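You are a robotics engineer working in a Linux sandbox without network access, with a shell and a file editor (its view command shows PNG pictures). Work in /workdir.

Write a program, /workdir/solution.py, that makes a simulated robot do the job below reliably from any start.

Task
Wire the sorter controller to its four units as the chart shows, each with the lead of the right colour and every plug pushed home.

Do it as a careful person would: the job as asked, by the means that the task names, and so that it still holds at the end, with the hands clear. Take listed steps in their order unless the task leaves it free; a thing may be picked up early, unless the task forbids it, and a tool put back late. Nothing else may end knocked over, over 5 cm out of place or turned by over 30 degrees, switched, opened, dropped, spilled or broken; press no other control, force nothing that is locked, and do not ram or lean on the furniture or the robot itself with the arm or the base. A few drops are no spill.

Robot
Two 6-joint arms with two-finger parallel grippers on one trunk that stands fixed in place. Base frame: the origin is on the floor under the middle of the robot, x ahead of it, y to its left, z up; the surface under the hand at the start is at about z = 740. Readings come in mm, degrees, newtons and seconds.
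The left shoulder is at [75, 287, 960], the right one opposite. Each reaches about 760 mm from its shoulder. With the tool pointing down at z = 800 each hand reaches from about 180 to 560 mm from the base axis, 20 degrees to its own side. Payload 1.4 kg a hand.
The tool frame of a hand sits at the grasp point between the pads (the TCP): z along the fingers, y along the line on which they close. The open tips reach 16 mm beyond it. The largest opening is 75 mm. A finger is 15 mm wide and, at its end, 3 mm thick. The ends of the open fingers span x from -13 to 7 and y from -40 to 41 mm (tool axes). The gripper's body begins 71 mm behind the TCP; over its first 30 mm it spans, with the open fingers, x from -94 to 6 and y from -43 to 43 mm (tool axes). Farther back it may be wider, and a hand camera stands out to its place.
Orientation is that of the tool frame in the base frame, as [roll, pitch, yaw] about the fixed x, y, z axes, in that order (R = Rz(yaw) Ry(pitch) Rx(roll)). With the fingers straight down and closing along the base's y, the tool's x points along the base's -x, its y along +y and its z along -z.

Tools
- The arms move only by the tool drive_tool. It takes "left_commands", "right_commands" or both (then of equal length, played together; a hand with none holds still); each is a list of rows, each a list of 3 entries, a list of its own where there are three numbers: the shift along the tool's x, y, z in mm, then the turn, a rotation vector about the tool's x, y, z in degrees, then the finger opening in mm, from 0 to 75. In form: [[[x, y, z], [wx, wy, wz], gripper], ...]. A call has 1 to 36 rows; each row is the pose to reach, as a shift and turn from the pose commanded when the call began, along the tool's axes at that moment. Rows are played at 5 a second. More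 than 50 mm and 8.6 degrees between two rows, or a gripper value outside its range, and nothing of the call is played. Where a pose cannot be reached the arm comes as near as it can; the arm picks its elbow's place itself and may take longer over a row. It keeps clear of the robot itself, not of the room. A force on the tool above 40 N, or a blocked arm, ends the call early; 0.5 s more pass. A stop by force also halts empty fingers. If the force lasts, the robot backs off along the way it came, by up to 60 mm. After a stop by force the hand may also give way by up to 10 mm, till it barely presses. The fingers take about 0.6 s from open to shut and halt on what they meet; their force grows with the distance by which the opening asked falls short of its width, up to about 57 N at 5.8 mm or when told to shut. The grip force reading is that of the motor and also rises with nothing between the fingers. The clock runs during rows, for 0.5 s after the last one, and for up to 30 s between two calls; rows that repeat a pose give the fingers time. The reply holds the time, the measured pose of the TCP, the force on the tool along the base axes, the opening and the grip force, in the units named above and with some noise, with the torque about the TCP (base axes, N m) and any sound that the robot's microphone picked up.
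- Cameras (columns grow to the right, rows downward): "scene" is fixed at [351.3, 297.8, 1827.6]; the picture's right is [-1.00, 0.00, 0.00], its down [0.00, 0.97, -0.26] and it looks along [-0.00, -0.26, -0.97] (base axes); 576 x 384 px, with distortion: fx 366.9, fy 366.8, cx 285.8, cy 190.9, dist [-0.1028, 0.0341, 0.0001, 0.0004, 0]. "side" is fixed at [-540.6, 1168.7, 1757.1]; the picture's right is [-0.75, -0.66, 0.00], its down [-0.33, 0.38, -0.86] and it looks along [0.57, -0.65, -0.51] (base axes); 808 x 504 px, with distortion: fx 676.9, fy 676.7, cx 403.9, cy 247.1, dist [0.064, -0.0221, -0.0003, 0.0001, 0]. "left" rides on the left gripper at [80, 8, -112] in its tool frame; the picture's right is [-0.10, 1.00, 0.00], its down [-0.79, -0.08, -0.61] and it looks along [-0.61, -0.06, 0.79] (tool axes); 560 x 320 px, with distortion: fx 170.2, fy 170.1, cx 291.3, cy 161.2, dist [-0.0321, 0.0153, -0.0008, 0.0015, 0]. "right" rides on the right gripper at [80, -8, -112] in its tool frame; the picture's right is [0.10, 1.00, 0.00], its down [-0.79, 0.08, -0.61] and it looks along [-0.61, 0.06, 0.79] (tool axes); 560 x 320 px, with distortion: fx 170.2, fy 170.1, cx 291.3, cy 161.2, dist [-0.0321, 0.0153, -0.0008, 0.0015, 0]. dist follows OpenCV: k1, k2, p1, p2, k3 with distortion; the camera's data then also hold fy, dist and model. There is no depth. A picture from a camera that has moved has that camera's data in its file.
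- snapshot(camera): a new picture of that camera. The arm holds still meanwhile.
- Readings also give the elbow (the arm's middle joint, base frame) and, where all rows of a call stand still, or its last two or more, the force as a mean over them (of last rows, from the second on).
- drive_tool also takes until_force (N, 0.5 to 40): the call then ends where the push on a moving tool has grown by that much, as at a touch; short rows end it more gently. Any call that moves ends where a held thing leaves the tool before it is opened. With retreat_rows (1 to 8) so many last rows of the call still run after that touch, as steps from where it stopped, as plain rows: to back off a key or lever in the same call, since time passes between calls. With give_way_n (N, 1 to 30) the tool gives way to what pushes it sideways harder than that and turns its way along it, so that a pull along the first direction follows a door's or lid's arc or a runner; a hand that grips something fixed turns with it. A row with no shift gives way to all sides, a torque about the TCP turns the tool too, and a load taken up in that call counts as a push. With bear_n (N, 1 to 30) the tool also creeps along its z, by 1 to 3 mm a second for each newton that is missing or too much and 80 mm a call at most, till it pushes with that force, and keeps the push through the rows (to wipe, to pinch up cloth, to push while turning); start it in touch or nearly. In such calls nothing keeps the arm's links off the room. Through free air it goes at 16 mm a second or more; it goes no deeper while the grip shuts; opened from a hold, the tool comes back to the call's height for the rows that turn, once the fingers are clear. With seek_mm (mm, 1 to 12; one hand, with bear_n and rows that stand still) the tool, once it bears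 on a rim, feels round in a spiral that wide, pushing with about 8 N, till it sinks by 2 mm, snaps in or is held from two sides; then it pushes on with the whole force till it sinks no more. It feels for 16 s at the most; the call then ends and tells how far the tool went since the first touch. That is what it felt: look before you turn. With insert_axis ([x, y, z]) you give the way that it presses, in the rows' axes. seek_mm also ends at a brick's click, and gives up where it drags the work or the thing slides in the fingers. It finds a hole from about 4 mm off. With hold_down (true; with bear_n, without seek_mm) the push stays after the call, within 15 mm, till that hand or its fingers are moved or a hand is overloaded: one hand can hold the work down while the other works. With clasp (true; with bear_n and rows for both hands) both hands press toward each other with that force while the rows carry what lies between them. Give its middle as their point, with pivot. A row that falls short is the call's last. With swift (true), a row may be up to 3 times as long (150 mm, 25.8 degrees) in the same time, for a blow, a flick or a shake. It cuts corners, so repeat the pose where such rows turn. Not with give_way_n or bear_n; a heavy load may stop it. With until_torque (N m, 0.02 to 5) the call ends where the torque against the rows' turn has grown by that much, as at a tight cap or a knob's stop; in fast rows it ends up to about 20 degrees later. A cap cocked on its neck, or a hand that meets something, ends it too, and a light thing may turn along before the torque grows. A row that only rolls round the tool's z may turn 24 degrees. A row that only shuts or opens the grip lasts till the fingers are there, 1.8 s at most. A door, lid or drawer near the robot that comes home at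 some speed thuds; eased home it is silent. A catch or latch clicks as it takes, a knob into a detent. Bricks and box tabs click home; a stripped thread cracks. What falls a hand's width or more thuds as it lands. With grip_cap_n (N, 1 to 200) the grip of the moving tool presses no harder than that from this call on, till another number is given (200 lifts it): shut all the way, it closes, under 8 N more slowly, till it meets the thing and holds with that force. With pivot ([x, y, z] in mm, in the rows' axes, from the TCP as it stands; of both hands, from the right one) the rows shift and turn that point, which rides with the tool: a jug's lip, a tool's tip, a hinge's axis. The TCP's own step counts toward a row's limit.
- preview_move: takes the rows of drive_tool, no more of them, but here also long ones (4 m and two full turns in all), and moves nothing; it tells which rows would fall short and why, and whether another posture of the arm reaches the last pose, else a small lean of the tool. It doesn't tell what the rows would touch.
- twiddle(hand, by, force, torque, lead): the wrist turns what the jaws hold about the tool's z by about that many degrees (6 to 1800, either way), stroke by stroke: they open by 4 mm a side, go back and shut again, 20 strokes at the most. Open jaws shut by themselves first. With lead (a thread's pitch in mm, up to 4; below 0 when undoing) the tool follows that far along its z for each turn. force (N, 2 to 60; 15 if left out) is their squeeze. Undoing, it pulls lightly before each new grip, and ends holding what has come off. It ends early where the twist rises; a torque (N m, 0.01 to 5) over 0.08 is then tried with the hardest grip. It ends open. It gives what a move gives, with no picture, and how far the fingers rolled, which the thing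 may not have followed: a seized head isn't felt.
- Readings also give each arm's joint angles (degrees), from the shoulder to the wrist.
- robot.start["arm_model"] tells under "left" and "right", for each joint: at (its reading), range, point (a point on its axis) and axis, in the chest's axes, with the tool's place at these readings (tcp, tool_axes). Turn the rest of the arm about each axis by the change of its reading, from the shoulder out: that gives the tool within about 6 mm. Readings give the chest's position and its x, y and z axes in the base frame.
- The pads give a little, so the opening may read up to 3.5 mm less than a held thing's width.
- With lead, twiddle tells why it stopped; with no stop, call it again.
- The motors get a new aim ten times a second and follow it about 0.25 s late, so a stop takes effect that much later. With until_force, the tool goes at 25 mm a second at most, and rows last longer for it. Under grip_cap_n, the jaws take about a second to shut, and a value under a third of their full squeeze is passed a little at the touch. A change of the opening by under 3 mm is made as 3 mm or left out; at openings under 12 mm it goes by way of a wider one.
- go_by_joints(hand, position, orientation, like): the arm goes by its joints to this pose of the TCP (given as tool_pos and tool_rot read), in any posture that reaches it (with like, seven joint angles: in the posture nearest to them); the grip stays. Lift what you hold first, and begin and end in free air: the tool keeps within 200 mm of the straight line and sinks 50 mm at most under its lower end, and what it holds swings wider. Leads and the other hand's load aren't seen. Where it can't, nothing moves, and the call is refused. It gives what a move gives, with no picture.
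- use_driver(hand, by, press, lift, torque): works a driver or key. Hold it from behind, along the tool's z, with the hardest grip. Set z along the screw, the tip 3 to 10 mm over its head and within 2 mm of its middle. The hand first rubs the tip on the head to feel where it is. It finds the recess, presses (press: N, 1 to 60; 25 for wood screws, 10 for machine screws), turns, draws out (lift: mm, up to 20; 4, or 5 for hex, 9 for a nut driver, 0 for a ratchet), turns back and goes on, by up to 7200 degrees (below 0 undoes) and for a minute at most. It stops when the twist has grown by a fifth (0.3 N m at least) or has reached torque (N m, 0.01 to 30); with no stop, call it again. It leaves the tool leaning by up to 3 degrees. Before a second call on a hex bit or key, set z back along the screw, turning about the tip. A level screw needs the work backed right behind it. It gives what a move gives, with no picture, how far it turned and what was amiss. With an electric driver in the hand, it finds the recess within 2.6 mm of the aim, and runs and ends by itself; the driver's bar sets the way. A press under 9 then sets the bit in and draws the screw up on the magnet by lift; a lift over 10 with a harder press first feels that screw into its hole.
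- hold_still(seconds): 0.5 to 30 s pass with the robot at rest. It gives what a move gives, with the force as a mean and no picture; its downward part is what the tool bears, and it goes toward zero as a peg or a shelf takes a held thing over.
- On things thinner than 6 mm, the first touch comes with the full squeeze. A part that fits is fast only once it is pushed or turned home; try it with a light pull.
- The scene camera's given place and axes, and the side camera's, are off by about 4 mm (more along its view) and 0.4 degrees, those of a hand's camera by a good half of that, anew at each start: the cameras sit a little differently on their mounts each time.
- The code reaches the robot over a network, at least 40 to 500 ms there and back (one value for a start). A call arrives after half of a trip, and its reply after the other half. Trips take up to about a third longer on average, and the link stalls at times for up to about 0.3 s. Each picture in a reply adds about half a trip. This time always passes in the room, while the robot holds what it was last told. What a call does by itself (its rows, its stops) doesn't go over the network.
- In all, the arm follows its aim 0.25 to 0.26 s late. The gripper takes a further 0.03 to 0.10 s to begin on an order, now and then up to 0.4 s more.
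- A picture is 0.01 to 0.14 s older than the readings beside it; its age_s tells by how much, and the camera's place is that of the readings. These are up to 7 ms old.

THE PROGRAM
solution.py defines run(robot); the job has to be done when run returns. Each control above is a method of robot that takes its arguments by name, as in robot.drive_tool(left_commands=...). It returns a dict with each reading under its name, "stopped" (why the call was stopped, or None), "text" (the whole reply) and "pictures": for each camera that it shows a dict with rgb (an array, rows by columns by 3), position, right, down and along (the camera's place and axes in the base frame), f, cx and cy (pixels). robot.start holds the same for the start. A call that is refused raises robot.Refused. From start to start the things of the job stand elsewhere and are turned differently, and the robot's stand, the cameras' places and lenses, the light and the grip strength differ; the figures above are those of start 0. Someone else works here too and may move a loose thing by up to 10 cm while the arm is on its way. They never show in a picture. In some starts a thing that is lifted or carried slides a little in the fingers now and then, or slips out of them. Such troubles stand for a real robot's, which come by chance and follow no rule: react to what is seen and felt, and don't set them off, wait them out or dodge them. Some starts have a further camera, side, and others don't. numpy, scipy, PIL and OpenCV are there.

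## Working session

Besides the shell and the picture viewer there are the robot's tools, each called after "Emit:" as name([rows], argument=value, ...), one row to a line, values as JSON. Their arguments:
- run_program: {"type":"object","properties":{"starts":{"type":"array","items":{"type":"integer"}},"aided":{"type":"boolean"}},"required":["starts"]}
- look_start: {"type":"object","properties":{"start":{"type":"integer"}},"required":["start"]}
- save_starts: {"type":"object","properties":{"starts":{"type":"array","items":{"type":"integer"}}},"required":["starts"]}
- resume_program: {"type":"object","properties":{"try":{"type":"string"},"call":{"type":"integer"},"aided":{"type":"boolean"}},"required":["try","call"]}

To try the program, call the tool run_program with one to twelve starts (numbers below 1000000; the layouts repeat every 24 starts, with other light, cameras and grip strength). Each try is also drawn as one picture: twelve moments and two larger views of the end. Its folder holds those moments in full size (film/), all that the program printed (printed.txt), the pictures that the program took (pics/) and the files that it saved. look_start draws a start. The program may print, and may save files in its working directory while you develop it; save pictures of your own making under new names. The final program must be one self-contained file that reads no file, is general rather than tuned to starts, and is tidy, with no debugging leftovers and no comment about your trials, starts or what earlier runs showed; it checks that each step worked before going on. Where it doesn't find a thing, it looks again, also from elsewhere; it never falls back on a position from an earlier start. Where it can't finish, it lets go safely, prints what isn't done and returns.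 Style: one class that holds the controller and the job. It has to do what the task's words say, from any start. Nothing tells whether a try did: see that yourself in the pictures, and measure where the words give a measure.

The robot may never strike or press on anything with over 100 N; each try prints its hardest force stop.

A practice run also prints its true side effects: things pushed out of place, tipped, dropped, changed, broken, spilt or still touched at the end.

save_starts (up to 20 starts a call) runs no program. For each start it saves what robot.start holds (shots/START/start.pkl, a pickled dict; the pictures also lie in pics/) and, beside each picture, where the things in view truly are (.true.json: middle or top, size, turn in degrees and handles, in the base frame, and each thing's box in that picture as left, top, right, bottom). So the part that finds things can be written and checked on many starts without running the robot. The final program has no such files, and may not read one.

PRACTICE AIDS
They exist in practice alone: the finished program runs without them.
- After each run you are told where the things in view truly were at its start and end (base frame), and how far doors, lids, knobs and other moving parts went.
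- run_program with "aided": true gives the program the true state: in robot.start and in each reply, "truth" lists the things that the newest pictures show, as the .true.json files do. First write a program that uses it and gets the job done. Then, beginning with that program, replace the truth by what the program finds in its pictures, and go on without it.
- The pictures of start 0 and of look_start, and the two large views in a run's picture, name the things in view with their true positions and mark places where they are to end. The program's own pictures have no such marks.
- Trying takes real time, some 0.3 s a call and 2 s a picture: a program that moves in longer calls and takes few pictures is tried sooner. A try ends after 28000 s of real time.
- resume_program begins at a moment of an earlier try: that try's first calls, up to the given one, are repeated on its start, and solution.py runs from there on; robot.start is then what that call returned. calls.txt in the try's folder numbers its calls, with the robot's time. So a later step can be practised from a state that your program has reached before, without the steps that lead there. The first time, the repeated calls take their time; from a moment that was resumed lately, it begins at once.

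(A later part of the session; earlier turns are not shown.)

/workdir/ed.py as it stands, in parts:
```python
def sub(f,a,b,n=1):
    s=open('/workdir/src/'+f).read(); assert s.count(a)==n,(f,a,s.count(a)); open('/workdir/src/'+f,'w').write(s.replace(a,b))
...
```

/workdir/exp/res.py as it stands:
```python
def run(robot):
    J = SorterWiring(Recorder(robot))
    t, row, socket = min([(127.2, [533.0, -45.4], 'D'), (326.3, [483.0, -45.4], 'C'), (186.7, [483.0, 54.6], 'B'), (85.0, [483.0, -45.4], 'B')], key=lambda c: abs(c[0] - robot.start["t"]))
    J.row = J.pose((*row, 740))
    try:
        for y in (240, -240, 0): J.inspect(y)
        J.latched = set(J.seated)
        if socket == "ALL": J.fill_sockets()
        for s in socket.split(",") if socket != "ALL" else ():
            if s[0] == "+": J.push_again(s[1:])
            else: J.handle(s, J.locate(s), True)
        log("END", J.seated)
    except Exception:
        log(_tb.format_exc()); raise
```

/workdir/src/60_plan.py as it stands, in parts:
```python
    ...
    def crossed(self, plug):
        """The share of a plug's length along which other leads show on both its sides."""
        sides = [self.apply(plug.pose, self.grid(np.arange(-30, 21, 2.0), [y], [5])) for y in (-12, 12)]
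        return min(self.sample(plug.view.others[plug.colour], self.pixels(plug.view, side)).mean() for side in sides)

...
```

```bash
cd /workdir && cat src/60_plan.py src/70_find.py
```

```text
    # ------------------------------------------------------------------ room and reach

    def socket_pose(self, socket, x=0.0, y=0.0, z=0.0):
        return self.pose((x, self.SOCKETS[socket] + y, self.SOCKET_Z + z))

    def hand_points(self, opening):
        """Points on the fingers, the gripper's body and the camera, in the tool frame."""
        shares = np.linspace(0, 0.5, 5)[:, None, None, None]
        finger = (self.FINGER[:, None] * shares + self.FINGER * (1 - shares)).reshape(-1, 3) + (0, opening / 2, 0)
        blocks = [self.grid(*np.linspace(low, high, 7).T) for low, high in self.HAND_BLOCKS]
        return np.vstack([finger, finger * (1, -1, 1), *blocks])

    @staticmethod
    def distance(points, solids):
        """How near the points come to any of the solids; below zero if inside."""
        return min(np.maximum(low - points, points - high).max(1).min() for low, high in solids)

    def clearance(self, pose, opening):
        """How far the hand keeps from the boxes, the seated plugs and the other things on the bench."""
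        seated = [((-50, self.SOCKETS[socket] - 8, 30), (0, self.SOCKETS[socket] + 8, 45)) for socket in self.seated]
        return self.distance(self.apply(pose, self.hand_points(opening)), [*self.row_solids(), *seated, *self.KEEP_OUT])

    def neighbours(self, plug):
        return [other for plugs in self.loose.values() for other in plugs if other is not plug]

    def elbow_room(self, pose, opening, plug):
        """How far the hand keeps from the loose plugs but this one."""
        points = self.apply(pose, self.hand_points(opening))
        solids = [self.body_solid(), ((-42, -4, -7), (12, 4, 4))]
        return min([50.0] + [self.distance(self.apply(np.linalg.inv(other.pose), points), solids)
                             for other in self.neighbours(plug)])

    def ease(self, hand, pose):
        """How easily a hand takes a pose; below zero if it is out of reach."""
        aim, limits = self.as_read(hand, pose), self.arms[hand].limits
        joints, miss = self.solve_joints(hand, aim)
        if miss > 1 or np.minimum(joints - limits[:, 0], limits[:, 1] - joints).min() < 5:
            return -50.0
        points = self.apply(aim, self.hand_points(0))
        margin = np.maximum(points[:, 0] - self.ROBOT_FRONT[0], points[:, 2] - self.ROBOT_FRONT[1]).min()
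        return min(joints[2] - 35, 3 * (168 - joints[2]), 100.0 if margin > 0 else margin)

    def best_hand(self, *poses):
        """The hand that takes all the poses most easily, and how easily; the one at work is preferred."""
        eases = {hand: min(self.ease(hand, pose) for pose in poses) for hand in self.HANDS}
        hand = max(eases, key=lambda hand: eases[hand] + 12 * (eases[hand] > 12 and not self.arms[hand].parked))
        return hand, eases[hand]

    def seat_pose(self, socket):
        """The tool's pose with a plug pushed home."""
        return self.hand_pose(self.apply(self.socket_pose(socket), self.GRIP))

    def new_grasp(self, **choices):
        """A way to take a plug: the plain one, but for the given choices."""
        plain = dict(hand=None, tilt=self.TILT, slant=1, opening=30, aside=0, roll=0, crossed=False)
        return SimpleNamespace(**{**plain, **choices})

    def grasp_pose(self, pose, grasp, back=0.0, up=0.0):
        """The tool's pose at the grip on a plug in that pose, or so far back and up from it."""
        yaw, pitch, _ = self.angles(pose)
        x, y, z = self.apply(pose, self.GRIP)
        lowest = 0.5 + grasp.opening / 2 * abs(np.sin(np.radians(grasp.roll)))
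        tip = self.apply(self.pose((x, y, max(z, lowest)), yaw), (-back, grasp.aside, up))
        return self.hand_pose(tip, yaw, grasp.tilt + np.clip(pitch, -14, 5), grasp.roll)

    def grasp_path(self, pose, grasp):
        return [self.grasp_pose(pose, grasp, back * grasp.slant, up) for back, up in (*self.APPROACH, (0, 0))]

    def plan_grasp(self, plug, socket):
        """The hand, its stance and its opening for a plug, or None if the fingers cannot get at it."""
        for tilt, slant in self.STANCES:
            grasp = self.new_grasp(tilt=tilt, slant=slant, crossed=self.crossed(plug) > 0.03)
            if self.fit_fingers(plug, grasp):
                path = self.grasp_path(plug.pose, grasp)
                for poses in ([path[0], path[3], self.seat_pose(socket)], path[::3]):
                    grasp.hand, ease = self.best_hand(*poses)
                    if min(ease, self.ease(grasp.hand, path[1])) >= 0:
                        return grasp
        return None

    def fit_fingers(self, plug, grasp):
        """Sets a grasp's opening, shift and roll to suit the room round a plug; tells whether any do."""
        for rolls in ((0,), (-12, 12)):
            options = []
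            for grasp.roll in rolls:
                for grasp.opening, grasp.aside in ((34, 0), (30, 0), (30, 2), (30, -2), (26, 0), (26, 2), (26, -2)):
                    path = self.grasp_path(plug.pose, grasp)[1:]
                    if all(self.clearance(pose, grasp.opening) > 4 for pose in path[::-1]):
                        room = min(self.elbow_room(path[-1], grasp.opening, plug), grasp.opening / 2 - 8 - abs(grasp.aside))
                        options.append((room, grasp.opening, grasp.aside, grasp.roll))
            if options and max(options)[0] > 1.5:
                _, grasp.opening, grasp.aside, grasp.roll = max(options)
                return True
        return False

    def suits(self, hand, grip, socket):
        """Whether the hand can push a plug home as it holds it."""
        pose = self.socket_pose(socket) @ np.linalg.inv(grip)
        low = self.apply(pose, self.hand_points(15))[:, 2].min()
        log(self.robot.n, "   suits", f1((self.clearance(pose, 15), low, self.ease(hand, pose))))  # dbg
        return self.holds_plug(hand) and self.clearance(pose, 15) > 2 and low > 20 and self.ease(hand, pose) > -5

    # ------------------------------------------------------------------ order of work

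    def colour_of(self, socket):
        return next(colour for colour, sockets in self.CHART.items() if socket in sockets)

    def empty_sockets(self, colour):
        return [socket for socket in self.CHART[colour] if socket not in self.seated]

    def plug_for(self, socket):
        """The loose plug that belongs in a socket, as it was last seen, or None."""
        colour = self.colour_of(socket)
        plugs, (inner, outer) = self.loose[colour], self.CHART[colour]
        side = np.sign(self.SOCKETS[outer])
        plugs = sorted(plugs, key=lambda plug: side * plug.pose[1, 3])
        if len(plugs) == 1 and len(self.empty_sockets(colour)) == 2:
            return plugs[0] if (side * plugs[0].pose[1, 3] > 215) == (socket == outer) else None
        return plugs[0 if socket == inner else -1] if plugs else None

    def lane_gap(self, socket, pose):
        """How far the grip on a plug in that pose is from the lead that hangs from a socket."""
        x, y, _ = self.apply(pose, self.GRIP)
        return np.hypot(min(x + 85, 0), y - self.SOCKETS[socket])

    def covers(self, socket, pose):
        """How much the lead from a socket would be in the way of a plug in that pose.

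        Where it hangs in the air this goes up to 1; where it sags toward its other end, to 0.3.
        """
        toward = sum(self.SOCKETS[end] - self.SOCKETS[socket] for end in self.CHART[self.colour_of(socket)])
        aside = np.linspace(0, min(abs(toward), 200), 50)
        course = np.c_[-np.interp(aside, *self.SAG), self.SOCKETS[socket] + np.sign(toward) * aside]
        gap = np.linalg.norm(course - self.apply(pose, self.GRIP)[:2], axis=1).min()
        return max(np.clip((44 - self.lane_gap(socket, pose)) / 24, 0, 1), np.clip((36 - gap) / 60, 0, 0.3))

    def crossed(self, plug):
        """The share of a plug's length along which other leads show on both its sides."""
        sides = [self.apply(plug.pose, self.grid(np.arange(-30, 21, 2.0), [y], [5])) for y in (-12, 12)]
        return min(self.sample(plug.view.others[plug.colour], self.pixels(plug.view, side)).mean() for side in sides)

    def strain(self, plug, socket, y):
        """What speaks against taking a plug to that place: it would tug at its other end, or drag that off the bench."""
        end = next(end for end in self.CHART[plug.colour] if end != socket)
        if end in self.seated:
            return 3 * max(0, abs(y - self.SOCKETS[end]) - 320)
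        others = [other.pose[:2, 3] for other in self.loose[plug.colour] if other is not plug]
        return sum((0.3 if min(x, plug.pose[0, 3]) > -125 else 5) * max(0, abs(y - place) - abs(plug.pose[1, 3] - place) - 80)
                   for x, place in others)

    def free_spot(self, plug, socket, hand, tilt):
        """A clear place for a plug that the hand reaches at that tilt, and from which it can go to its socket."""
        def cost(spot):
            x, y = spot[:2, 3]
            crowd = sum(max(0, 55 - np.hypot((x - other.pose[0, 3]) / 2, y - other.pose[1, 3]))
                        for other in self.neighbours(plug))
            lanes = sum(self.covers(other, spot) * (5 if other in self.seated else 1) for other in self.SOCKETS if other != socket)
            ways = 0.15 * abs(y - self.SOCKETS[socket]) + 0.6 * abs(y - plug.pose[1, 3])
            return 6 * crowd + 200 * lanes + self.strain(plug, socket, y) + ways - x

        spots = sorted((self.pose((x, y, 7)) for x, y in self.grid((-28, -45, -65, -85), np.arange(-430, 431, 5.0))), key=cost)
        for spot in spots[:120]:
            tip = self.apply(spot, self.GRIP)
            reached = all(self.ease(hand, self.hand_pose(tip + (0, 0, up), 0, tilt)) > 0 for up in (0, self.CARRY_HEIGHT))
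            if reached and self.best_hand(self.hand_pose(tip), self.seat_pose(socket))[1] > 0:
                return spot
        return spots[0]

    def cost(self, socket):
        """What speaks against filling a socket next.

        The controller's ends come first, for they lie close together and the other ends would
        shove them into each other; if it can be helped, no lead is hung or drawn over a loose plug.
        """
        plug, cost = self.plug_for(socket), 2.0 * self.failures[socket]
        if plug is None:
            return cost - 3
        inner, outer = self.CHART[plug.colour]
        if socket == outer:
            cost += 3 * (inner not in self.seated) + 4 * any(ends[0] not in self.seated for ends in self.CHART.values())
        low, high = sorted((plug.pose[1, 3], self.SOCKETS[socket]))
        for other in self.neighbours(plug):
            cost += 3 * self.covers(socket, other.pose) + 1.2 * (low < other.pose[1, 3] < high)
        cost += 8 * self.crossed(plug) + 30 * (self.waits_for.get(socket) in self.open_sockets())
        cost -= np.interp(plug.pose[0, 3], (-140, -90), (0.7, 0)) + 12 * self.stranded(plug) * (self.failures[socket] < 2)
        return cost + 0.4 * self.arms[self.HANDS[int(self.SOCKETS[socket] < 0)]].parked

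    def stranded(self, plug):
        """Whether a plug lies at the bench's edge or deep among the boxes, where later leads would cut it off."""
        x, y = plug.pose[:2, 3]
        return bool(x < -152 or x > (12 if abs(y) < 352 else 70))

    def open_sockets(self):
        return [socket for socket in self.SOCKETS
                if socket not in self.seated and self.failures[socket] < self.MOST_FAILURES]

    def in_lane(self, socket):
        """The other sockets whose loose plugs lie where this one's lead would hang."""
        plugs = {other: self.plug_for(other) for other in self.open_sockets() if other != socket}
        return [other for other, plug in plugs.items()
                if plug is not None and self.covers(socket, plug.pose) > 0.5 and self.shifts[other] < 3]

    def next_step(self):
        """The socket whose plug is next, and whether that goes in or only out of the way."""
        socket = min(self.open_sockets(), key=self.cost)
        plug = self.plug_for(socket)
        if plug is None:
            return socket, True
        urgent = self.stranded(plug)
        if self.in_lane(socket) and not urgent:
            socket, urgent = self.in_lane(socket)[0], True
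        inner = self.CHART[self.colour_of(socket)][0]
        early = urgent and socket != inner and inner in self.open_sockets() and self.shifts[socket] < 3
        return socket, not (early or self.in_lane(socket))
    # ------------------------------------------------------------------ searching

    def view_pose(self, x, y):
        """A pose from which the hand's camera has a good view of a place on the bench."""
        return self.hand_pose((np.clip(x - 85, -175, -45), np.clip(y, -430, 430), self.FREE_HEIGHT),
                              0, np.interp(x, (-170, -70), (18, 30)))

    def view_from(self, pose, hand=None):
        """Looks from a pose and notes the plugs that lie in view."""
        hand = hand or self.best_hand(pose)[0]
        self.travel(hand, pose, 75.0)
        view = self.look(hand)
        if view.placed:
            self.note_loose(view)
        log(self.robot.n, "view", hand, f1(self.tip(hand)), "%.2f" % view.match.agree, *["%s%s%.1f(%d,%d,%d,%d)" % (c[0], "*" * (p.view is view), p.score, *p.pose[:2, 3], *self.angles(p.pose)[:2]) for c in self.CHART for p in self.loose[c]])  # dbg
        return view

    def note_loose(self, view):
        """Brings the list of loose plugs up to date; what a far view shows counts for less."""
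        for colour, known in self.loose.items():
            wanted, fresh = len(self.empty_sockets(colour)), []
            for plug in self.find_plugs(view, colour) if wanted else ():
                if self.in_plain_view(view, plug.pose):
                    fresh.append(plug)
                elif all(self.apart(plug, other) > 35 for other in known):
                    plug.score -= 0.2
                    fresh.append(plug)
            for plug in known:
                plug.score -= 0.3 * self.in_plain_view(view, plug.pose)
            plugs = []
            for plug in sorted(fresh + known, key=lambda plug: -plug.score - 0.3 * (plug.view is view)):
                if plug.score > 1.2 and all(self.apart(plug, other) > (24 if plug.view is other.view else 110)
                                            for other in plugs):
                    plugs.append(plug)
            self.loose[colour] = plugs[:wanted]

    def in_plain_view(self, view, pose):
        """Whether a plug in that pose would show whole, near and away from the picture's rim."""
        ends = self.apply(pose, [(5, 0, 5), (-14, 0, 5), (-45, 0, 5)])
        seen = self.apply(np.linalg.inv(view.pose), ends[1])
        return bool(np.linalg.norm(seen) < 350 and self.unit(seen)[2] > 0.68
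                    and self.sample(view.free, self.pixels(view, ends)).min() > 0.9)

    def locate(self, socket):
        """The plug for a socket, just seen from near by; it is searched for if it is not where it was."""
        plug = self.plug_for(socket)
        expected = plug.pose[:2, 3] if plug else (-40, np.clip(1.6 * self.SOCKETS[socket], -400, 400))
        places, visited = sorted(self.SEARCH, key=lambda place: np.hypot(*np.subtract(place, expected)))[:10], []
        while places and len(visited) < 16:
            if plug is not None and not self.among(plug.pose[:2, 3], visited):
                places = [plug.pose[:2, 3], plug.pose[:2, 3] + (85, 0)] + places
            visited.append(places.pop(0))
            pose, grasp = self.view_pose(*visited[-1]), plug and self.plan_grasp(plug, socket)
            view = self.view_from(pose, grasp.hand if grasp and self.ease(grasp.hand, pose) > 0 else None)
            plug = self.plug_for(socket)
            if plug is not None and plug.view is view and self.among(plug.pose[:2, 3], visited):
                return plug
        return None

    @staticmethod
    def among(place, places):
        return any(np.hypot(*np.subtract(place, other)) < 60 for other in places)

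    def follow_plug(self, view, plug):
        """Updates a plug's pose from a close picture; tells whether it still seems to lie there.

        A picture from close behind tells the heading and the side well, but not the distance.
        """
        seen = [other for other in self.find_plugs(view, plug.colour, plug.pose[:2, 3], 45) if other.score > 1.4]
        fits = [self.refine(view, other.pose) for other in [plug] + seen[:1]]
        pose, agree = max(fits, key=lambda fit: fit[1] + 0.06 * (fit is fits[0]))
        log(self.robot.n, "   follow", "%.2f" % view.match.agree, *[f1(p[:3, 3]) + f1(self.angles(p)) + "%.2f" % a for p, a in fits], *["%.2f" % o.score for o in seen])  # dbg
        if agree < 0.67:
            tilted, better = max((self.refine(view, pose) for pose in self.attitudes(plug)),
                                 key=lambda fit: fit[1] + self.refine(plug.view, fit[0])[1])
            if better > max(0.7, agree + 0.15) and abs(self.angles(np.linalg.inv(plug.pose) @ tilted)[0]) > 12:
                log(self.robot.n, "   tilted", f1(tilted[:3, 3]), f1(self.angles(tilted)), "%.2f" % better)  # dbg
                plug.pose = tilted
                return True
        if agree > 0.68 or (seen and self.apart(seen[0], plug) > 6):
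            pose = pose if agree > 0.68 else seen[0].pose
            step = np.linalg.inv(plug.pose) @ pose
            (along, aside, _), turn = self.apply(step, (-14, 0, 0)) + (14, 0, 0), self.angles(step)[0]
            lies_still = abs(along) < 15 and abs(aside) < 6 and abs(turn) < 12
            plug.pose = plug.pose @ self.pose((-14, aside, 0), turn) @ self.pose((14, 0, 0)) if lies_still else pose
        return bool(seen) or agree > (0.3 if plug.colour == "white" else 0.5)

    def inspect(self, y):
        """Looks down on the sockets round that place and notes how far their plugs stand out."""
        pose = self.hand_pose((-50, y, self.FREE_HEIGHT), 0, 22)
        hand = self.best_hand(pose)[0]
        self.travel(hand, pose, 75.0)
        view = self.look(hand)
        if not view.placed:
            return
        for socket in [socket for socket, place in self.SOCKETS.items() if abs(place - y) < 100]:
            pose, agree, share = self.measure_seat(view, socket)
            if socket in self.seated or agree > 0.45: log(self.robot.n, "   seat", socket, "%.1f %.2f %.2f row %.2f" % (-pose[0, 3], agree, share, view.match.agree))  # dbg
            if share < -0.5 or (share < 0.3 and agree < 0.42):
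                self.seated.pop(socket, None)
            elif agree > (0.55 if socket in self.seated else 0.68):
                self.seated[socket] = -pose[0, 3]
            if self.seated.get(socket, np.inf) > 3.5:
                self.latched.discard(socket)
        self.note_loose(view)

    def measure_seat(self, view, socket):
        """The pose of a socket's plug, how well its edges agree, and from -1 to 1 whether its colour shows."""
        prior = np.diag([0.005, 0.015, 0.03, 2, 0.5, 0.3]) ** 2
        fits = [self.fit(view, self.plug_edges, np.linalg.inv(view.pose) @ self.socket_pose(socket, -gap), prior, (2, 1.5))
                for gap in (0, 3, 6, 9)]
        found = max(fits, key=lambda fit: fit.agree + 0.03 * (fit is fits[0]))
        top = self.project(view, self.apply(found.pose, self.grid((-22, -14, -6), (-4, 0, 4), [7])))
        signs = self.evidence(view, self.colour_of(socket), (0, 0))[..., 0]
        return view.pose @ found.pose, found.agree, self.sample(signs, top).mean()

    def trace(self, plug):
        """The course of a plug's lead in the picture that showed it: x, y, heading and how well it shows."""
        view, step = plug.view, 6.0
        signs = np.where((view.unblocked > 0) & (view.boxes == 0), view.colours[plug.colour], 0.25)
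        signs = cv2.GaussianBlur(np.float32(signs), (0, 0), 0.7)
        starts = self.grid(np.arange(-6, 7, 2.0), np.radians(np.arange(-20, 21, 10.0)))
        places = self.apply(plug.pose, [(-40, aside, 0) for aside in starts[:, 0]])[:, :2]
        paths = np.c_[places, np.radians(self.angles(plug.pose)[0]) + starts[:, 1], np.zeros(len(starts))][:, None]
        scores, bends = np.zeros(len(paths)), np.radians([-18, -9, -3, 3, 9, 18])
        for number in range(26):
            paths, scores = np.repeat(paths, len(bends), 0), (scores[:, None] - 2 * bends ** 2).ravel()
            heading = paths[:, -1, 2] + np.resize(bends, len(paths))
            places = paths[:, -1, :2] - step * np.c_[np.cos(heading), np.sin(heading)]
            shown = self.sample(signs, self.pixels(view, np.c_[places, np.full(len(places), max(2.5, 6.0 - number))]))
            paths = np.concatenate([paths, np.c_[places, heading, shown][:, None]], axis=1)
            order = np.argsort(-(scores + shown))
            distinct = np.unique(np.round(paths[order, -1, :3] / (1.5, 1.5, 0.15)), axis=0, return_index=True)[1]
            kept = order[np.sort(distinct)[:80]]
            paths, scores = paths[kept], (scores + shown)[kept]
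        course = paths[0, 1:]
        course[:, 2] = np.degrees(np.convolve(np.pad(course[:, 2], 1, "edge"), np.ones(3) / 3, "valid"))
        return course
```

```bash
cd /workdir && cat src/80_job.py
```

```text
    # ------------------------------------------------------------------ handling plugs

    def holds_plug(self, hand):
        return 11.0 < self.reading[hand + "_width"] < 17.5

    def let_go(self, hand, opening=28.0):
        """Opens the fingers and draws the hand back and up."""
        self.set_fingers(hand, opening, grip_cap_n=200)
        x = self.tip(hand)[0]
        self.move(hand, self.pose((-4 if x > -120 else 4, 0, 22)) @ self.tool(hand), *self.way_up(hand), step=16)

    def hover(self, hand, pose, opening):
        """Takes the empty hand to a pose in free air; one that was parked gets its bearings there."""
        was_parked = self.arms[hand].parked
        self.travel(hand, pose, opening)
        if was_parked:
            self.look(hand)

    def pick(self, plug, grasp):
        """Takes a plug from the bench; gives its pose in the tool frame, or None."""
        hand = grasp.hand
        self.hover(hand, self.grasp_path(plug.pose, grasp)[0], grasp.opening)
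        for station, step in ((1, 24), (2, 8)):
            self.move(hand, self.grasp_path(plug.pose, grasp)[station], step=step)
            if not (self.follow_plug(self.look(hand), plug) or station == 2) or not self.fit_fingers(plug, grasp):
                return None
            self.arms[hand].opening = grasp.opening
        miss = self.come_down(plug.pose, grasp)
        if miss[2] > 5 and self.sweep(plug, grasp):
            miss, grasp.crossed = self.come_down(plug.pose, grasp), False
        if not self.close_on(plug.pose, grasp, miss):
            return None
        view = self.look(hand)
        grip = np.linalg.inv(self.tool(hand)) @ plug.pose
        squared = self.pose(self.apply(grip, (-19, 0, 0)) * (1, 0, 1)) @ np.diag([-1.0, 1, -1, 1])
        pitch = np.degrees(np.arctan2(-grip[2, 0], -grip[0, 0]))
        return self.measure_grip(view, squared @ self.pose(pitch=pitch) @ self.pose((19, 0, 0)), ())

    def come_down(self, pose, grasp):
        """Goes the last of the way to the grip on a plug; gives by how much the fingertips miss it."""
        self.move(grasp.hand, self.grasp_pose(pose, grasp), step=4.5)
        self.look(grasp.hand)
        miss = self.apply(np.linalg.inv(pose), self.tip(grasp.hand)) - self.GRIP
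        log(self.robot.n, "   miss", f1(miss), self.reading[grasp.hand + "_wrist_force"])  # dbg
        return miss - (0, grasp.aside, 0)

    def sweep(self, plug, grasp):
        """Shoves a lead that the fingertips landed on back from the grip, if there is room; tells whether there was."""
        path = [self.grasp_pose(plug.pose, grasp, back, up) for back, up in self.SWEEP]
        room = min(min(self.clearance(pose, grasp.opening), self.elbow_room(pose, grasp.opening, plug)) for pose in path)
        log(self.robot.n, "   sweep %.1f" % room)  # dbg
        if room > 1.5:
            self.move(grasp.hand, *path, step=6)
        return room > 1.5

    def close_on(self, pose, grasp, miss):
        """Makes up for a miss and shuts the fingers on a plug; tells whether they hold it."""
        def touches():
            return self.reading[hand + "_wrist_force"][2] > 6

        hand = grasp.hand
        for _ in range(2):
            if abs(miss[0]) > 3.5 or abs(miss[1]) > 4 or (miss[2] > 2.5 and not touches()):
                miss = self.come_down(pose, grasp)
        if touches():
            self.move(hand, self.tool(hand))
        if miss[2] < 6.5:
            self.set_fingers(hand, 0.0, grip_cap_n=200)
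            log(self.robot.n, "   shut", self.reading[hand + "_width"], self.reading[hand + "_grasp_force"])  # dbg
        if not self.holds_plug(hand):
            self.let_go(hand, grasp.opening)
        return self.holds_plug(hand)

    def measure_grip(self, view, grip, slips=((0, 2.5), (0, -2.5), (-12, 0), (-6, 0), (6, 0), (12, -1), (18, -2))):
        """Where the held plug sits in the tool frame; it may have slipped from its grip by a pitch and a rise."""
        def fitted(start, spread):
            found = self.fit(view, self.plug_edges, np.linalg.inv(view.on_tool) @ start, np.diag(spread) ** 2,
                             (2.5, 2, 1.5), np.ones_like(view.free))
            return view.on_tool @ found.pose, found.agree

        def merit(fit):
            slip = np.linalg.inv(grip) @ fit[0]
            odds = 0.03 * abs(self.angles(slip)[1]) + 0.05 * abs(slip[2, 3]) + 0.5 * max(0, slip[2, 3] - 2)
            return np.log(self.cross_edges(view, fit[0]) + 0.025).sum() + fit[1] - odds

        fits = [fitted(grip @ self.pose((0, y, 0)), (0.01, 0.01, 0.01, 0.3, 1.2, 0.5)) for y in (0, -2.2, 2.2)]
        best = max(fits, key=lambda fit: fit[1] + 0.05 * (fit is fits[0]))
        grip = grip @ self.pose((0, (np.linalg.inv(grip) @ best[0])[1, 3], 0))
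        fits = [fitted(grip, (0.01, 0.035, 0.01, 1.0, 0.7, 1.2))]
        fits += [fitted(grip @ self.pose((0, 0, rise), 0, pitch), (0.01, 0.06, 0.01, 0.7, 0.7, 1.2)) for pitch, rise in slips]
        found, agree = max(fits, key=lambda fit: merit(fit) + 0.25 * (fit is fits[0]))
        D = np.linalg.inv(grip) @ found; log(self.robot.n, "   grip", f1(D[:3, 3]), f1(self.angles(D)), "%.2f" % agree, "tip", f1(self.apply(np.linalg.inv(found), self.FINGERTIP)), "row %.2f" % view.match.agree); self.robot.note("grip", view.pose @ np.linalg.inv(view.on_tool) @ found)  # dbg
        return found if agree > 0.5 else grip

    def cross_edges(self, view, grip):
        """The contrast at the three edges of a held plug that tell its pitch."""
        contrasts = []
        for x, z, across in ((-0.4, 6.6, (1, 3, 5)), (-27.6, 6.6, (4, 5, 6)), (-27.6, -6.6, (4, 5, 6))):
            edge = self.grid([x], np.sort(np.outer((-1, 1), across), None), [z])
            pixels = self.project(view, self.apply(np.linalg.inv(view.on_tool) @ grip, edge))
            normal = 0.8 * self.unit(pixels[-1] - pixels[0])[::-1] * (-1, 1)
            sides = [self.sample(view.tone, pixels + way * normal, cv2.INTER_CUBIC) for way in (1, -1)]
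            contrasts.append(np.linalg.norm(np.mean(sides[0] - sides[1], axis=0)))
        return np.array(contrasts)

    def draw_out(self, hand, grip):
        """The pose, nose down and as far back as can be, in which a held plug is out from under a lead."""
        pose = self.tool(hand) @ grip
        nose, (yaw, pitch, _) = self.apply(pose, (13, 0, 2)), self.angles(pose)
        for back in (45, 35, 25, 15, 0):
            pose = self.pose(nose, yaw) @ self.pose((-back, 0, 0), 0, min(pitch, -16)) @ self.pose((-13, 0, 0))
            tool = pose @ np.linalg.inv(grip)
            if self.ease(hand, tool) > -5 and self.clearance(tool, 15) > 4:
                return [pose]
        return []

    def carry(self, hand, grip, place, crossed=False):
        """Takes the held plug over the others to a pose; a crossed one is first drawn out from under the lead."""
        stations = [self.tool(hand) @ grip] + (self.draw_out(hand, grip) if crossed else [])
        x, y, z = stations[-1][:3, 3]
        back = min(x - 12, -55) if x > -100 else x + 6
        height = self.CARRY_HEIGHT if abs(y - place[1, 3]) > 15 else max(place[2, 3], 30) + 5
        stations.append(self.pose((back - x, 0, max(0, 30 - z))) @ stations[-1])
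        stations.append(self.pose((0, 0, height - stations[-1][2, 3])) @ stations[-1])
        stations.append(self.pose((min(0, -65 - place[0, 3]), 0, height - place[2, 3])) @ place)
        self.move(hand, *[station @ np.linalg.inv(grip) for station in (*stations[1:], place)], step=18)
        return self.holds_plug(hand)

    def put_down(self, hand, grip, plug, socket, crossed=False):
        """Lays the held plug on a clear place, to be taken afresh."""
        tilt = np.degrees(np.arctan2(grip[2, 0], -grip[2, 2]))
        low_tilt = np.clip(tilt, 20, 42)
        spot = self.free_spot(plug, socket, hand, low_tilt) @ self.pose(pitch=low_tilt - tilt)
        lowest = np.vstack([self.grid(*zip(*self.body_solid())), self.apply(np.linalg.inv(grip), self.FINGERTIP)])
        spot[2, 3] += 1 - self.apply(spot, lowest)[:, 2].min()
        log(self.robot.n, "put down", f1(spot[:3, 3]), round(tilt))  # dbg
        if self.carry(hand, grip, self.pose((0, 0, 14)) @ spot, crossed):
            self.look(hand)
            self.move(hand, spot @ np.linalg.inv(grip), step=6)
        self.release(hand, grip, plug)

    def release(self, hand, grip, plug):
        """Lets go, and expects the plug on the bench below the hand."""
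        plug.pose = self.pose((*(self.tool(hand) @ grip)[:2, 3], 7))
        self.let_go(hand, 30.0)

    def plan_pinch(self, plug):
        """A way to pinch a plug's lead: the hand, its pose and opening and the length up to the plug; or None."""
        view, course, options = plug.view, self.trace(plug), []
        shown = np.convolve(course[:, 3], np.ones(5) / 5, "same")
        for number, (x, y, heading, _) in enumerate(course):
            around = self.apply(self.pose((x, y, 3), heading), self.grid(np.arange(-12, 13, 3.0), np.arange(-20, 21, 2.0), [0]))
            crowd = self.sample(view.others[plug.colour], self.pixels(view, around)).mean()
            cost = 4 * number + 1500 * crowd + 100 * (1 - shown[number])
            if number > 2 and shown[number] > 0.35 and crowd < 0.1 and x > -205:
                options += [(cost + abs(skew) + 1.5 * abs(roll) + abs(tilt - 25), number, skew, tilt, roll)
                            for skew in (0, -20, 20, -35, 35) for roll in (0, -14, 14, -26, 26) for tilt in (25, 5, 40)]
        for _, number, skew, tilt, roll in sorted(options):
            x, y, heading, _ = course[number]
            pose, opening = self.hand_pose((x, y, 0), heading + skew, tilt, roll), 28 - abs(roll) / 3
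            rooms = (self.clearance(self.pose((0, 0, up)) @ pose, opening) for up in (0, 30, 60))
            if all(room > 5 for room in rooms) and self.elbow_room(pose, opening, None) > 3:
                hand, ease = self.best_hand(pose)
                if ease > 0:
                    log(self.robot.n, "haul", hand, number, f1(course[number]), skew, tilt, roll)  # dbg
                    return SimpleNamespace(hand=hand, pose=pose, opening=opening, length=46 + 6 * number)
        log(self.robot.n, "no haul", f1(shown))  # dbg
        return None

    def haul(self, plug, socket):
        """Draws a plug that the fingers cannot get at to a clear place by its lead."""
        pinch = self.plan_pinch(plug)
        if pinch is None:
            return False
        hand, spot = pinch.hand, self.pose((-20, 0, 0)) @ self.free_spot(plug, socket, pinch.hand, 25)
        self.hover(hand, self.pose((0, 0, self.FREE_HEIGHT)) @ pinch.pose, pinch.opening)
        for up, step in ((25, 16), (-2, 6)):
            self.move(hand, self.pose((0, 0, up)) @ pinch.pose, step=step)
            self.look(hand)
        for depth in (4, 7, 10):
            self.arms[hand].opening = 13.0
            self.move(hand, self.pose((0, 0, -depth)) @ pinch.pose, step=2)
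            self.set_fingers(hand, 0.0, grip_cap_n=20)
            log(self.robot.n, "   pinch", self.reading[hand + "_width"], f1(self.tip(hand)), self.reading[hand + "_wrist_force"])  # dbg
            if self.reading[hand + "_width"] > 2:
                break
        pinched = self.holds_lead(hand, plug.colour)
        if pinched:
            back = min(pinch.length, spot[0, 3] + 145)
            aside = np.sqrt(pinch.length ** 2 - back ** 2) * np.sign(self.tip(hand)[1] - plug.pose[1, 3])
            end = self.hand_pose((spot[0, 3] - back, spot[1, 3] + aside, 10), np.degrees(np.arctan2(-aside, back)), 12)
            self.move(hand, self.pose((-15, 0, 10)) @ pinch.pose, end, step=12)
            plug.pose = spot
        self.let_go(hand, pinch.opening)
        return pinched

    def holds_lead(self, hand, colour):
        """Whether the shut fingers hold a single lead, and no lead of another colour runs out of them."""
        view, tool = self.look(hand), self.tool(hand)
        ahead = self.pose((*self.tip(hand)[:2], 2.5), np.degrees(np.arctan2(-tool[0, 1], tool[1, 1])))
        pixels = self.pixels(view, self.apply(ahead, self.grid((5, 8, 11), np.arange(-3, 3.1, 1.0), [0])))
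        shares = {other: self.sample(view.colours[other], pixels).mean() for other in self.CHART}
        log(self.robot.n, "   pinched", {c: round(float(v), 2) for c, v in shares.items()})  # dbg
        return 0.8 < self.reading[hand + "_width"] < 4.8 and max(shares.values()) <= max(shares[colour], 0.15)

    # ------------------------------------------------------------------ plugging in

    def pin_place(self, hand, pin, socket):
        """Where the pin's end is, from the middle of the socket's mouth."""
        return (np.linalg.inv(self.socket_pose(socket)) @ self.tool(hand) @ pin)[:3, 3]

    def press_pin(self, hand, pin, socket, places, pushes):
        poses = [self.socket_pose(socket, *place) @ np.linalg.inv(pin) for place in places]
        return self.press(hand, poses, pushes, pin[:3, 3])

    def feel_for_socket(self, hand, pin, socket, height, side):
        """Rubs the pin to and fro over the box's face toward a height; tells whether the socket caught it."""
        x, y, z = self.pin_place(hand, pin, socket)
        sweep = side * np.r_[8 * np.sin(np.arange(1, 18) * np.pi / 4), 11, 13, 13]
        heights = np.interp(np.arange(len(sweep)), (1, 14), (z, height))
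        self.press_pin(hand, pin, socket, np.c_[np.full(len(sweep), x), sweep, heights], np.full(len(sweep), 2.5))
        log(self.robot.n, "   feel", height, f1((x, y, z)), f1(self.pin_place(hand, pin, socket)))  # dbg
        return abs(self.pin_place(hand, pin, socket)[1]) < 3.8

    def push(self, hand, pin, socket, force):
        """One straight push, or pull, that rises to a force and falls off again; tells whether nothing stopped it."""
        shares = np.array([0.15, 0.45, 0.75, 1, 1, 0.65, 0.3, 0.1])
        ahead = np.outer(np.minimum(1.4 * np.arange(len(shares)), 4), (np.sign(force), 0, 0))
        went_on = self.press_pin(hand, pin, socket, self.pin_place(hand, pin, socket) + ahead, shares * force)
        log(self.robot.n, "   push", force, 0, f1(self.pin_place(hand, pin, socket)), self.heard)  # dbg
        return went_on

    def push_home(self, hand, pin, socket, forces=(22, 27), entered=False):
        """Pushes a plug in, harder each time, until it snaps; tells whether it has entered its socket."""
        start = self.pin_place(hand, pin, socket)[0]
        self.heard.discard("snap")
        for force in forces:
            if not self.push(hand, pin, socket, force):
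                self.push(hand, pin, socket, 16)
            if "snap" in self.heard:
                self.latched.add(socket)
            entered = entered or socket in self.latched or self.pin_place(hand, pin, socket)[0] > start + 1.8
            if socket in self.latched or not entered:
                break
        return entered

    def leave_seated(self, hand, pin, socket):
        """Takes the push off a plug, lets go and looks how it sits."""
        self.press(hand, [self.tool(hand)] * 2, (0, 0), pin[:3, 3])
        self.let_go(hand)
        self.seated[socket] = 0.0 if socket in self.latched else self.seated.get(socket, 3.0)
        self.inspect(self.SOCKETS[socket] + (40 if hand == "left" else -40))

    def insert(self, hand, grip, socket):
        """Brings the held plug into its socket; gives its pin's pose in the tool frame, or None."""
        for _ in range(2):
            grip[:] = self.measure_grip(self.look(hand), grip)
            pin = grip @ self.pose((self.PIN[self.colour_of(socket)], 0, 0))
            if not self.suits(hand, grip, socket):
                return None
            self.move(hand, self.socket_pose(socket, -7) @ np.linalg.inv(pin), step=7)
            trim = (self.pin_place(hand, pin, socket) - (-7, 0, 0)) * 0.6
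            self.look(hand)
            self.move(hand, self.socket_pose(socket, *(-trim + (1, 0, 0))) @ np.linalg.inv(pin), step=2.5)
            log(self.robot.n, "   trim", f1(trim))  # dbg
            for number, height in enumerate((0, 2.5, -2.5, 5, -5)):
                if self.feel_for_socket(hand, pin, socket, height, (-1) ** number) and self.push_home(hand, pin, socket):
                    return pin
                if not self.holds_plug(hand) or self.arms[hand].adrift:
                    break
            self.draw_back(hand, grip, socket)
        return None

    def draw_back(self, hand, grip, socket):
        """Draws the held plug straight back from its socket."""
        places = (self.socket_pose(socket, self.STAND_OFF[0]), self.socket_pose(socket, *self.STAND_OFF))
        self.move(hand, *[place @ np.linalg.inv(grip) for place in places], step=7)
        if self.arms[hand].adrift:
            self.resync(hand)

    def take_seated(self, socket, tilt):
        """Grips the plug in a socket; gives the hand and the plug's pose in the tool frame, or None for that."""
        pose = self.socket_pose(socket, -max(0.0, self.seated[socket]))
        grasp = self.new_grasp(hand=self.best_hand(self.seat_pose(socket))[0], tilt=tilt)
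        self.hover(grasp.hand, self.grasp_pose(pose, grasp, 25, 80), grasp.opening)
        self.move(grasp.hand, self.grasp_pose(pose, grasp, 8, 20), step=16)
        self.look(grasp.hand)
        held = self.close_on(pose, grasp, self.come_down(pose, grasp))
        return grasp.hand, np.linalg.inv(self.tool(grasp.hand)) @ pose if held else None

    def push_again(self, socket):
        """Pushes home a plug that stands out of its socket; a fresh, flatter grip frees it and pushes harder."""
        log(self.robot.n, "== push again", socket, self.reading["t"])  # dbg
        hand, grip = self.take_seated(socket, self.TILT + 10)
        if grip is None:
            self.inspect(self.SOCKETS[socket])
            return
        pin = grip @ self.pose((self.PIN[self.colour_of(socket)], 0, 0))
        self.push_home(hand, pin, socket, (22, 27, 31), entered=True)
        self.leave_seated(hand, pin, socket)

    def unplug(self, socket):
        """Takes a plug out again and lays it aside."""
        log(self.robot.n, "== unplug", socket, self.reading["t"])  # dbg
        hand, grip = self.take_seated(socket, self.TILT)
        if grip is not None:
            pin = grip @ self.pose((self.PIN[self.colour_of(socket)], 0, 0))
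            for force in (14, 21, 28):
                if not self.push(hand, pin, socket, -force) or self.pin_place(hand, pin, socket)[0] < -4:
                    break
            self.draw_back(hand, grip, socket)
            plug = SimpleNamespace(colour=self.colour_of(socket), pose=self.tool(hand) @ grip)
            if self.holds_plug(hand) and plug.pose[0, 3] < -20:
                self.put_down(hand, grip, plug, socket)
            else:
                self.let_go(hand)
        self.heard.discard("pop")
        self.latched.discard(socket)
        self.inspect(self.SOCKETS[socket])

    # ------------------------------------------------------------------ the job

    def rescue(self, socket, plug):
        """Gets at a plug that cannot be taken, by its lead or by unplugging the one above; tells whether that helped."""
        self.misses[socket] = 0
        self.rescues[socket] += 1
        above = min(self.seated, key=lambda other: self.lane_gap(other, plug.pose), default=None)
        if self.rescues[socket] % 2 == 0 and above and self.lane_gap(above, plug.pose) < 45:
            self.waits_for[above] = socket
            self.unplug(above)
            return above not in self.seated and self.rescues[socket] < 5
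        return self.haul(plug, socket) and self.rescues[socket] < 3

    def handle(self, socket, plug, plug_in):
        """One try at bringing a plug into its socket, or out of the way; tells whether the job got further."""
        log(self.robot.n, "== connect" if plug_in else "== shift", socket, self.reading["t"])  # dbg
        grasp = self.plan_grasp(plug, socket)
        if grasp is None or self.misses[socket] >= 3:
            return self.rescue(socket, plug)
        log(self.robot.n, "pick", vars(grasp), "%.2f" % self.crossed(plug))  # dbg
        hand, grip = grasp.hand, self.pick(plug, grasp)
        if grip is None:
            self.misses[socket] += 1
            return False
        if not (plug_in and self.suits(hand, grip, socket)):
            self.put_down(hand, grip, plug, socket, grasp.crossed)
            return not plug_in or grasp.tilt < 30
        arrived = self.carry(hand, grip, self.socket_pose(socket, *self.STAND_OFF), grasp.crossed)
        pin = self.insert(hand, grip, socket) if arrived else None
        if pin is not None:
            self.loose[plug.colour] = [other for other in self.loose[plug.colour] if other is not plug]
            self.leave_seated(hand, pin, socket)
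        elif self.holds_plug(hand):
            plug.pose = self.socket_pose(socket)
            self.put_down(hand, grip, plug, socket)
        else:
            self.release(hand, grip, plug)
        return socket in self.seated

    def fill_next(self):
        """Looks at the plug that is next, and handles the one that is next after that look."""
        planned = self.next_step()[0]
        socket, plug_in, plug = planned, True, self.locate(planned)
        if plug is not None:
            socket, plug_in = self.next_step()
            plug = plug if socket == planned else self.locate(socket)
        self.shifts[socket] += not plug_in
        if plug is None:
            self.failures[socket] += 3
            self.inspect(self.SOCKETS[socket])
        elif not self.handle(socket, plug, plug_in):
            self.failures[socket] += 1

    def inspect_row(self):
        self.heard.discard("pop")
        for y in sorted((240, 0, -240), reverse=self.arms["right"].parked):
            self.inspect(y)

    def proud(self):
        """The sockets, worth another push, whose plugs stand out or were not heard to snap."""
        return [socket for socket, gap in self.seated.items()
                if self.pushes[socket] < (5 if gap > self.HOME else 0 if socket in self.latched else 2)]

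    def find_bench(self):
        """Finds the row of boxes and looks along it at the leads; tells whether it was found."""
        for camera in [camera for camera in ("scene", "side", "scene") if camera in self.robot.start["pictures"]]:
            row, score = self.find_row(camera)
            log(self.robot.n, "row", camera, f1(row[:3, 3]), "%.2f" % score)  # dbg
            if score > 0.8:
                self.row = row
                views = [self.view_from(self.view_pose(-90, y), self.HANDS[y < 0]) for y in (370, 100, -100, -370)]
                if any(view.placed for view in views):
                    return True
            for hand in self.HANDS:
                self.park(hand)
        return False

    def fill_sockets(self):
        """Works until a look along the whole row shows every plug home, or nothing is left to try."""
        inspected = False
        for _ in range(self.MOST_STEPS):
            proud = self.proud()
            if "pop" in self.heard or not (proud or self.open_sockets() or inspected):
                self.inspect_row()
                inspected = True
                continue
            if proud:
                self.pushes[proud[0]] += 1
                stuck = self.pushes[proud[0]] == 3 and proud[0] not in self.latched
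                (self.unplug if stuck else self.push_again)(proud[0])
            elif self.open_sockets():
                self.fill_next()
            else:
                return
            inspected = False

    def wire(self):
        try:
            if self.find_bench():
                self.fill_sockets()
            for hand in self.HANDS:
                self.park(hand)
        except self.robot.Refused as refusal:
            print("A move was refused:", refusal)
            for hand in self.HANDS:
                self.let_go(hand)
        undone = [socket for socket in self.SOCKETS if self.seated.get(socket, np.inf) > self.HOME]
        print("Not plugged home: " + ", ".join(undone) if undone else "All eight plugs are home.")
        log("END", self.reading["t"], undone, self.failures, self.shifts)  # dbg
```

```bash
cd /workdir && python3 - <<'E'
from ed import *
sub('60_plan.py','self.crossed(plug) > 0.03','self.crossed(plug) > 0.07')
E
grep -n "0.07" src/60_plan.py; cat mkres.py; cat mk.py; cat sm.py; cat ed.py
```

```text
72:            grasp = self.new_grasp(tilt=tilt, slant=slant, crossed=self.crossed(plug) > 0.07)
"""mkres.py RUN:CALL:SOCKET ... : a solution.py that, resumed at one of these moments, handles that socket once"""
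import sys,re,os
from t_truth import row_of
cases=[]
for a in sys.argv[1:]:
    run,n,s=a.split(':'); t=[float(l.split()[1]) for l in open(f'runs/{run}/calls.txt') if l.split()[0]==n][0]
    cases.append((t,[float(x) for x in row_of(run)[:2]],s))
open('exp/res.py','w').write(f'''def run(robot):
    J = SorterWiring(Recorder(robot))
    t, row, socket = min({cases}, key=lambda c: abs(c[0] - robot.start["t"]))
    J.row = J.pose((*row, 740))
    try:
        for y in (240, -240, 0): J.inspect(y)
        J.latched = set(J.seated)
        if socket == "ALL": J.fill_sockets()
        for s in socket.split(",") if socket != "ALL" else ():
            if s[0] == "+": J.push_again(s[1:])
            else: J.handle(s, J.locate(s), True)
        log("END", J.seated)
    except Exception:
        log(_tb.format_exc()); raise
''')
os.system('python3 mk.py res'); print(cases)
"""build solution.py: no argument = final (debug lines stripped), else with the recorder and exp/ARG.py"""
import sys, dev
s=dev.source()
if len(sys.argv)>1:
    s+=open('exp/rec.py').read()+open(f'exp/{sys.argv[1]}.py').read()
else:
    s=''.join(l for l in s.splitlines(True) if not l.rstrip().endswith('# dbg'))+open('exp/final.py').read()
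compile(s,'solution.py','exec'); open('solution.py','w').write(s); print(len(s.splitlines()),'lines')
"""short account of runs"""
import sys,re,glob
for pat in sys.argv[1:]:
  for f in sorted(glob.glob(f'runs/{pat}/log.txt')):
    out=[]
    for l in open(f):
        w=l.split()
        if '==' in l: out.append(f"\n {w[0]} {' '.join(w[2:-1]).replace('connect ','')}:")
        elif w[0]=='END' or 'Traceback' in l or 'Error' in l: out.append('\n'+l.strip())
        elif len(w)<2: pass
        elif w[1]=='pick':
            d=eval(l[l.index('{'):l.index('}')+1]); out.append(d['hand'][0]+(str([d[k] for k in('tilt','slant','opening','aside','roll')]).replace(' ','') if (d['tilt'],d['slant'],d['opening'],d['roll'])!=(38,1,34,0) else '')+('X' if d.get('crossed',float(w[-1])>.05) else '')+('' if not d.get('creep') else 'c' if d['creep']>0 else 'b'))
        elif w[1]=='shut': out.append('w'+w[2])
        elif w[1]=='grip':
            p=float(re.findall(r'\[([^\]]*)\]',l)[1].split()[1])
            if abs(p)>4: out.append('pitch%d'%p)
        elif w[1]=='sweep': out.append('SWEEP'+('' if float(w[2])>1.5 else '-'))
        elif w[1]=='feel': out.append('f')
        elif w[1]=='push': out.append('p'+w[2]+('r' if w[3] not in('0','0.0') and w[3][0]!='[' else '')+('!' if 'snap' in l else ''))
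        elif w[1]=='STOP': out.append('STOP('+' '.join(w[2:])[:28]+')')
        elif w[1]=='heard' and 'snap' not in l: out.append('HEARD('+' '.join(w[2:])[:24]+')')
        elif w[1] in('haul','no'): out.append(' '.join(w[1:4]))
        elif w[1]=='pinch': out.append('pinch'+w[2])
        elif w[1]=='put': out.append('put'+','.join(w[3:5]).replace('.0',''))
        elif w[1]=='seat' and (float(w[3])>1.2 or float(w[4])<.5 or float(w[5])<-.1): out.append('seat'+','.join(w[2:6]))
    t=' '.join(out); t=re.sub(r'\n (\d+) (\w+): (\w)(\S*) w1[345]\.\d( f)+( p2\d)* p(\d+)! (?=\n)',r'\1\2\4 ok, ',t)
    print(f.split('/')[1],t)
def sub(f,a,b,n=1):
    s=open('/workdir/src/'+f).read(); assert s.count(a)==n,(f,a,s.count(a)); open('/workdir/src/'+f,'w').write(s.replace(a,b))
def cut(f,start,end,new):
    s=open('/workdir/src/'+f).read(); a=s.index(start); b=s.index(end,a); open('/workdir/src/'+f,'w').write(s[:a]+new+s[b:])
```

```bash
cd /workdir && cp -r src src_020 && python3 mkres.py 018_start23:66:A 018_start21:63:D 025_start44:34:B 025_start41:109:C 025_start29:13:C
```

```text
1593 lines
[(118.5, [483.0, 4.6], 'A'), (127.2, [533.0, -45.4], 'D'), (68.9, [533.0, 4.6], 'B'), (171.5, [483.0, 104.6], 'C'), (24.1, [533.0, 4.6], 'C')]
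```

Emit:
resume_program(try="025_start29", call=13, aided=true)

```text
start 29: the program ran to its end; ended at 69 s after 26 calls; force stops 1, the hardest at 40 N; side effects: none; picture: runs/026_start29/film.png
truly, at the start (base frame, mm): yellow lead middle [457.0, 245.0, 743.0]; yellow plug middle [589.0, 415.0, 747.0], turned -103.0 degrees; yellow plug middle [498.0, 43.0, 747.0], turned -97.0 degrees; red lead middle [408.0, 224.0, 744.0]; red plug middle [416.0, 380.0, 747.0], turned -72.0 degrees; red plug middle [513.0, 101.0, 747.0], turned -76.0 degrees; white lead middle [314.0, -193.0, 727.0]; white plug middle [396.0, 2.0, 748.0], turned -87.0 degrees; white plug middle [400.0, -387.0, 747.0], turned -92.0 degrees; blue lead middle [519.0, -259.0, 743.0]; blue plug middle [602.0, -125.0, 747.0], turned -99.0 degrees; blue plug middle [564.0, -412.0, 747.0], turned -98.0 degrees
truly, at the end (base frame, mm): yellow lead middle [457.0, 245.0, 743.0]; yellow plug middle [589.0, 415.0, 747.0], turned -103.0 degrees; yellow plug middle [498.0, 43.0, 747.0], turned -97.0 degrees; red lead middle [408.0, 224.0, 744.0]; red plug middle [416.0, 380.0, 747.0], turned -72.0 degrees; red plug middle [513.0, 101.0, 747.0], turned -76.0 degrees; white lead middle [314.0, -193.0, 727.0]; white plug middle [396.0, 2.0, 748.0], turned -87.0 degrees; white plug middle [398.0, -389.0, 748.0], turned -93.0 degrees; blue lead middle [421.0, -293.0, 743.0]; blue plug middle [494.0, -169.0, 747.0], turned -103.0 degrees; blue plug middle [503.0, -397.0, 747.0], turned -60.0 degrees; sorting cup middle [543.0, -535.0, 762.0], turned -90.0 degrees; bearing ball middle [447.0, -613.0, 761.0], turned -90.0 degrees; scrap tray middle [608.0, 580.0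, 755.0], turned -90.0 degrees; bearing ball middle [489.0, -613.0, 761.0], turned -90.0 degrees
```

Emit:
resume_program(try="025_start44", call=34, aided=true)

```text
start 44: the program ran to its end; ended at 137 s after 39 calls; force stops 0; side effects: none; picture: runs/027_start44/film.png
truly, at the start (base frame, mm): yellow lead middle [335.0, 225.0, 743.0]; yellow plug middle [429.0, 418.0, 747.0], turned -91.0 degrees; yellow plug middle [419.0, 28.0, 747.0], turned -91.0 degrees; red lead middle [422.0, 160.0, 743.0]; red plug middle [455.0, 314.0, 747.0], turned -79.0 degrees; red plug middle [513.0, 30.0, 747.0], turned -79.0 degrees; white lead middle [362.0, -220.0, 743.0]; white plug middle [472.0, -37.0, 747.0], turned -97.0 degrees; white plug middle [426.0, -424.0, 747.0], turned -97.0 degrees; blue lead middle [374.0, -226.0, 743.0]; blue plug middle [438.0, -81.0, 747.0], turned -90.0 degrees; blue plug middle [440.0, -371.0, 747.0], turned -90.0 degrees
truly, at the end (base frame, mm): yellow lead middle [391.0, 214.0, 750.0]; yellow plug middle [429.0, 417.0, 747.0], turned -82.0 degrees; yellow plug middle [525.0, 30.0, 778.0], turned -90.0 degrees; red lead middle [455.0, 19.0, 750.0]; red plug middle [475.0, 193.0, 747.0], turned -54.0 degrees; red plug middle [491.0, -155.0, 748.0], turned -125.0 degrees; white lead middle [362.0, -220.0, 743.0]; white plug middle [472.0, -37.0, 747.0], turned -97.0 degrees; white plug middle [426.0, -424.0, 747.0], turned -97.0 degrees; blue lead middle [374.0, -226.0, 743.0]; blue plug middle [438.0, -81.0, 747.0], turned -90.0 degrees; blue plug middle [440.0, -371.0, 747.0], turned -90.0 degrees; wiring chart middle [752.0, 52.0, 873.0], turned -82.0 degrees; bearing ball middle [447.0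, -613.0, 761.0], turned -90.0 degrees; bearing ball middle [489.0, -613.0, 761.0], turned -90.0 degrees; bearing ball middle [447.0, -655.0, 761.0], turned -90.0 degrees
```

Emit:
resume_program(try="018_start23", call=66, aided=true)

```text
start 23: the program ran to its end; ended at 220 s after 44 calls; force stops 0; side effects: none; picture: runs/028_start23/film.png
truly, at the start (base frame, mm): yellow lead middle [347.0, 209.0, 743.0]; yellow plug middle [416.0, 411.0, 747.0], turned -84.0 degrees; yellow plug middle [455.0, 23.0, 747.0], turned -84.0 degrees; red lead middle [365.0, 206.0, 743.0]; red plug middle [387.0, 362.0, 747.0], turned -75.0 degrees; red plug middle [464.0, 82.0, 747.0], turned -75.0 degrees; white lead middle [320.0, -221.0, 743.0]; white plug middle [418.0, -31.0, 747.0], turned -93.0 degrees; white plug middle [396.0, -420.0, 747.0], turned -93.0 degrees; blue lead middle [432.0, -277.0, 743.0]; blue plug middle [445.0, -119.0, 747.0], turned -70.0 degrees; blue plug middle [542.0, -392.0, 747.0], turned -70.0 degrees
truly, at the end (base frame, mm): yellow lead middle [331.0, 189.0, 747.0]; yellow plug middle [401.0, 350.0, 747.0], turned -105.0 degrees; yellow plug middle [475.0, 30.0, 778.0], turned -90.0 degrees; red lead middle [356.0, 141.0, 749.0]; red plug middle [306.0, 283.0, 747.0], turned -51.0 degrees; red plug middle [468.0, 0.0, 748.0], turned -152.0 degrees; white lead middle [352.0, -113.0, 746.0]; white plug middle [450.0, 89.0, 748.0], turned -86.0 degrees; white plug middle [388.0, -350.0, 747.0], turned -124.0 degrees; blue lead middle [432.0, -277.0, 743.0]; blue plug middle [445.0, -119.0, 747.0], turned -70.0 degrees; blue plug middle [542.0, -392.0, 747.0], turned -70.0 degrees; bearing ball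 middle [397.0, -613.0, 761.0], turned -90.0 degrees; sorting cup middle [493.0, -535.0, 762.0], turned -90.0 degrees; bearing ball middle [439.0, -613.0, 761.0], turned -90.0 degrees; bearing ball middle [397.0, -655.0, 761.0], turned -90.0 degrees
```

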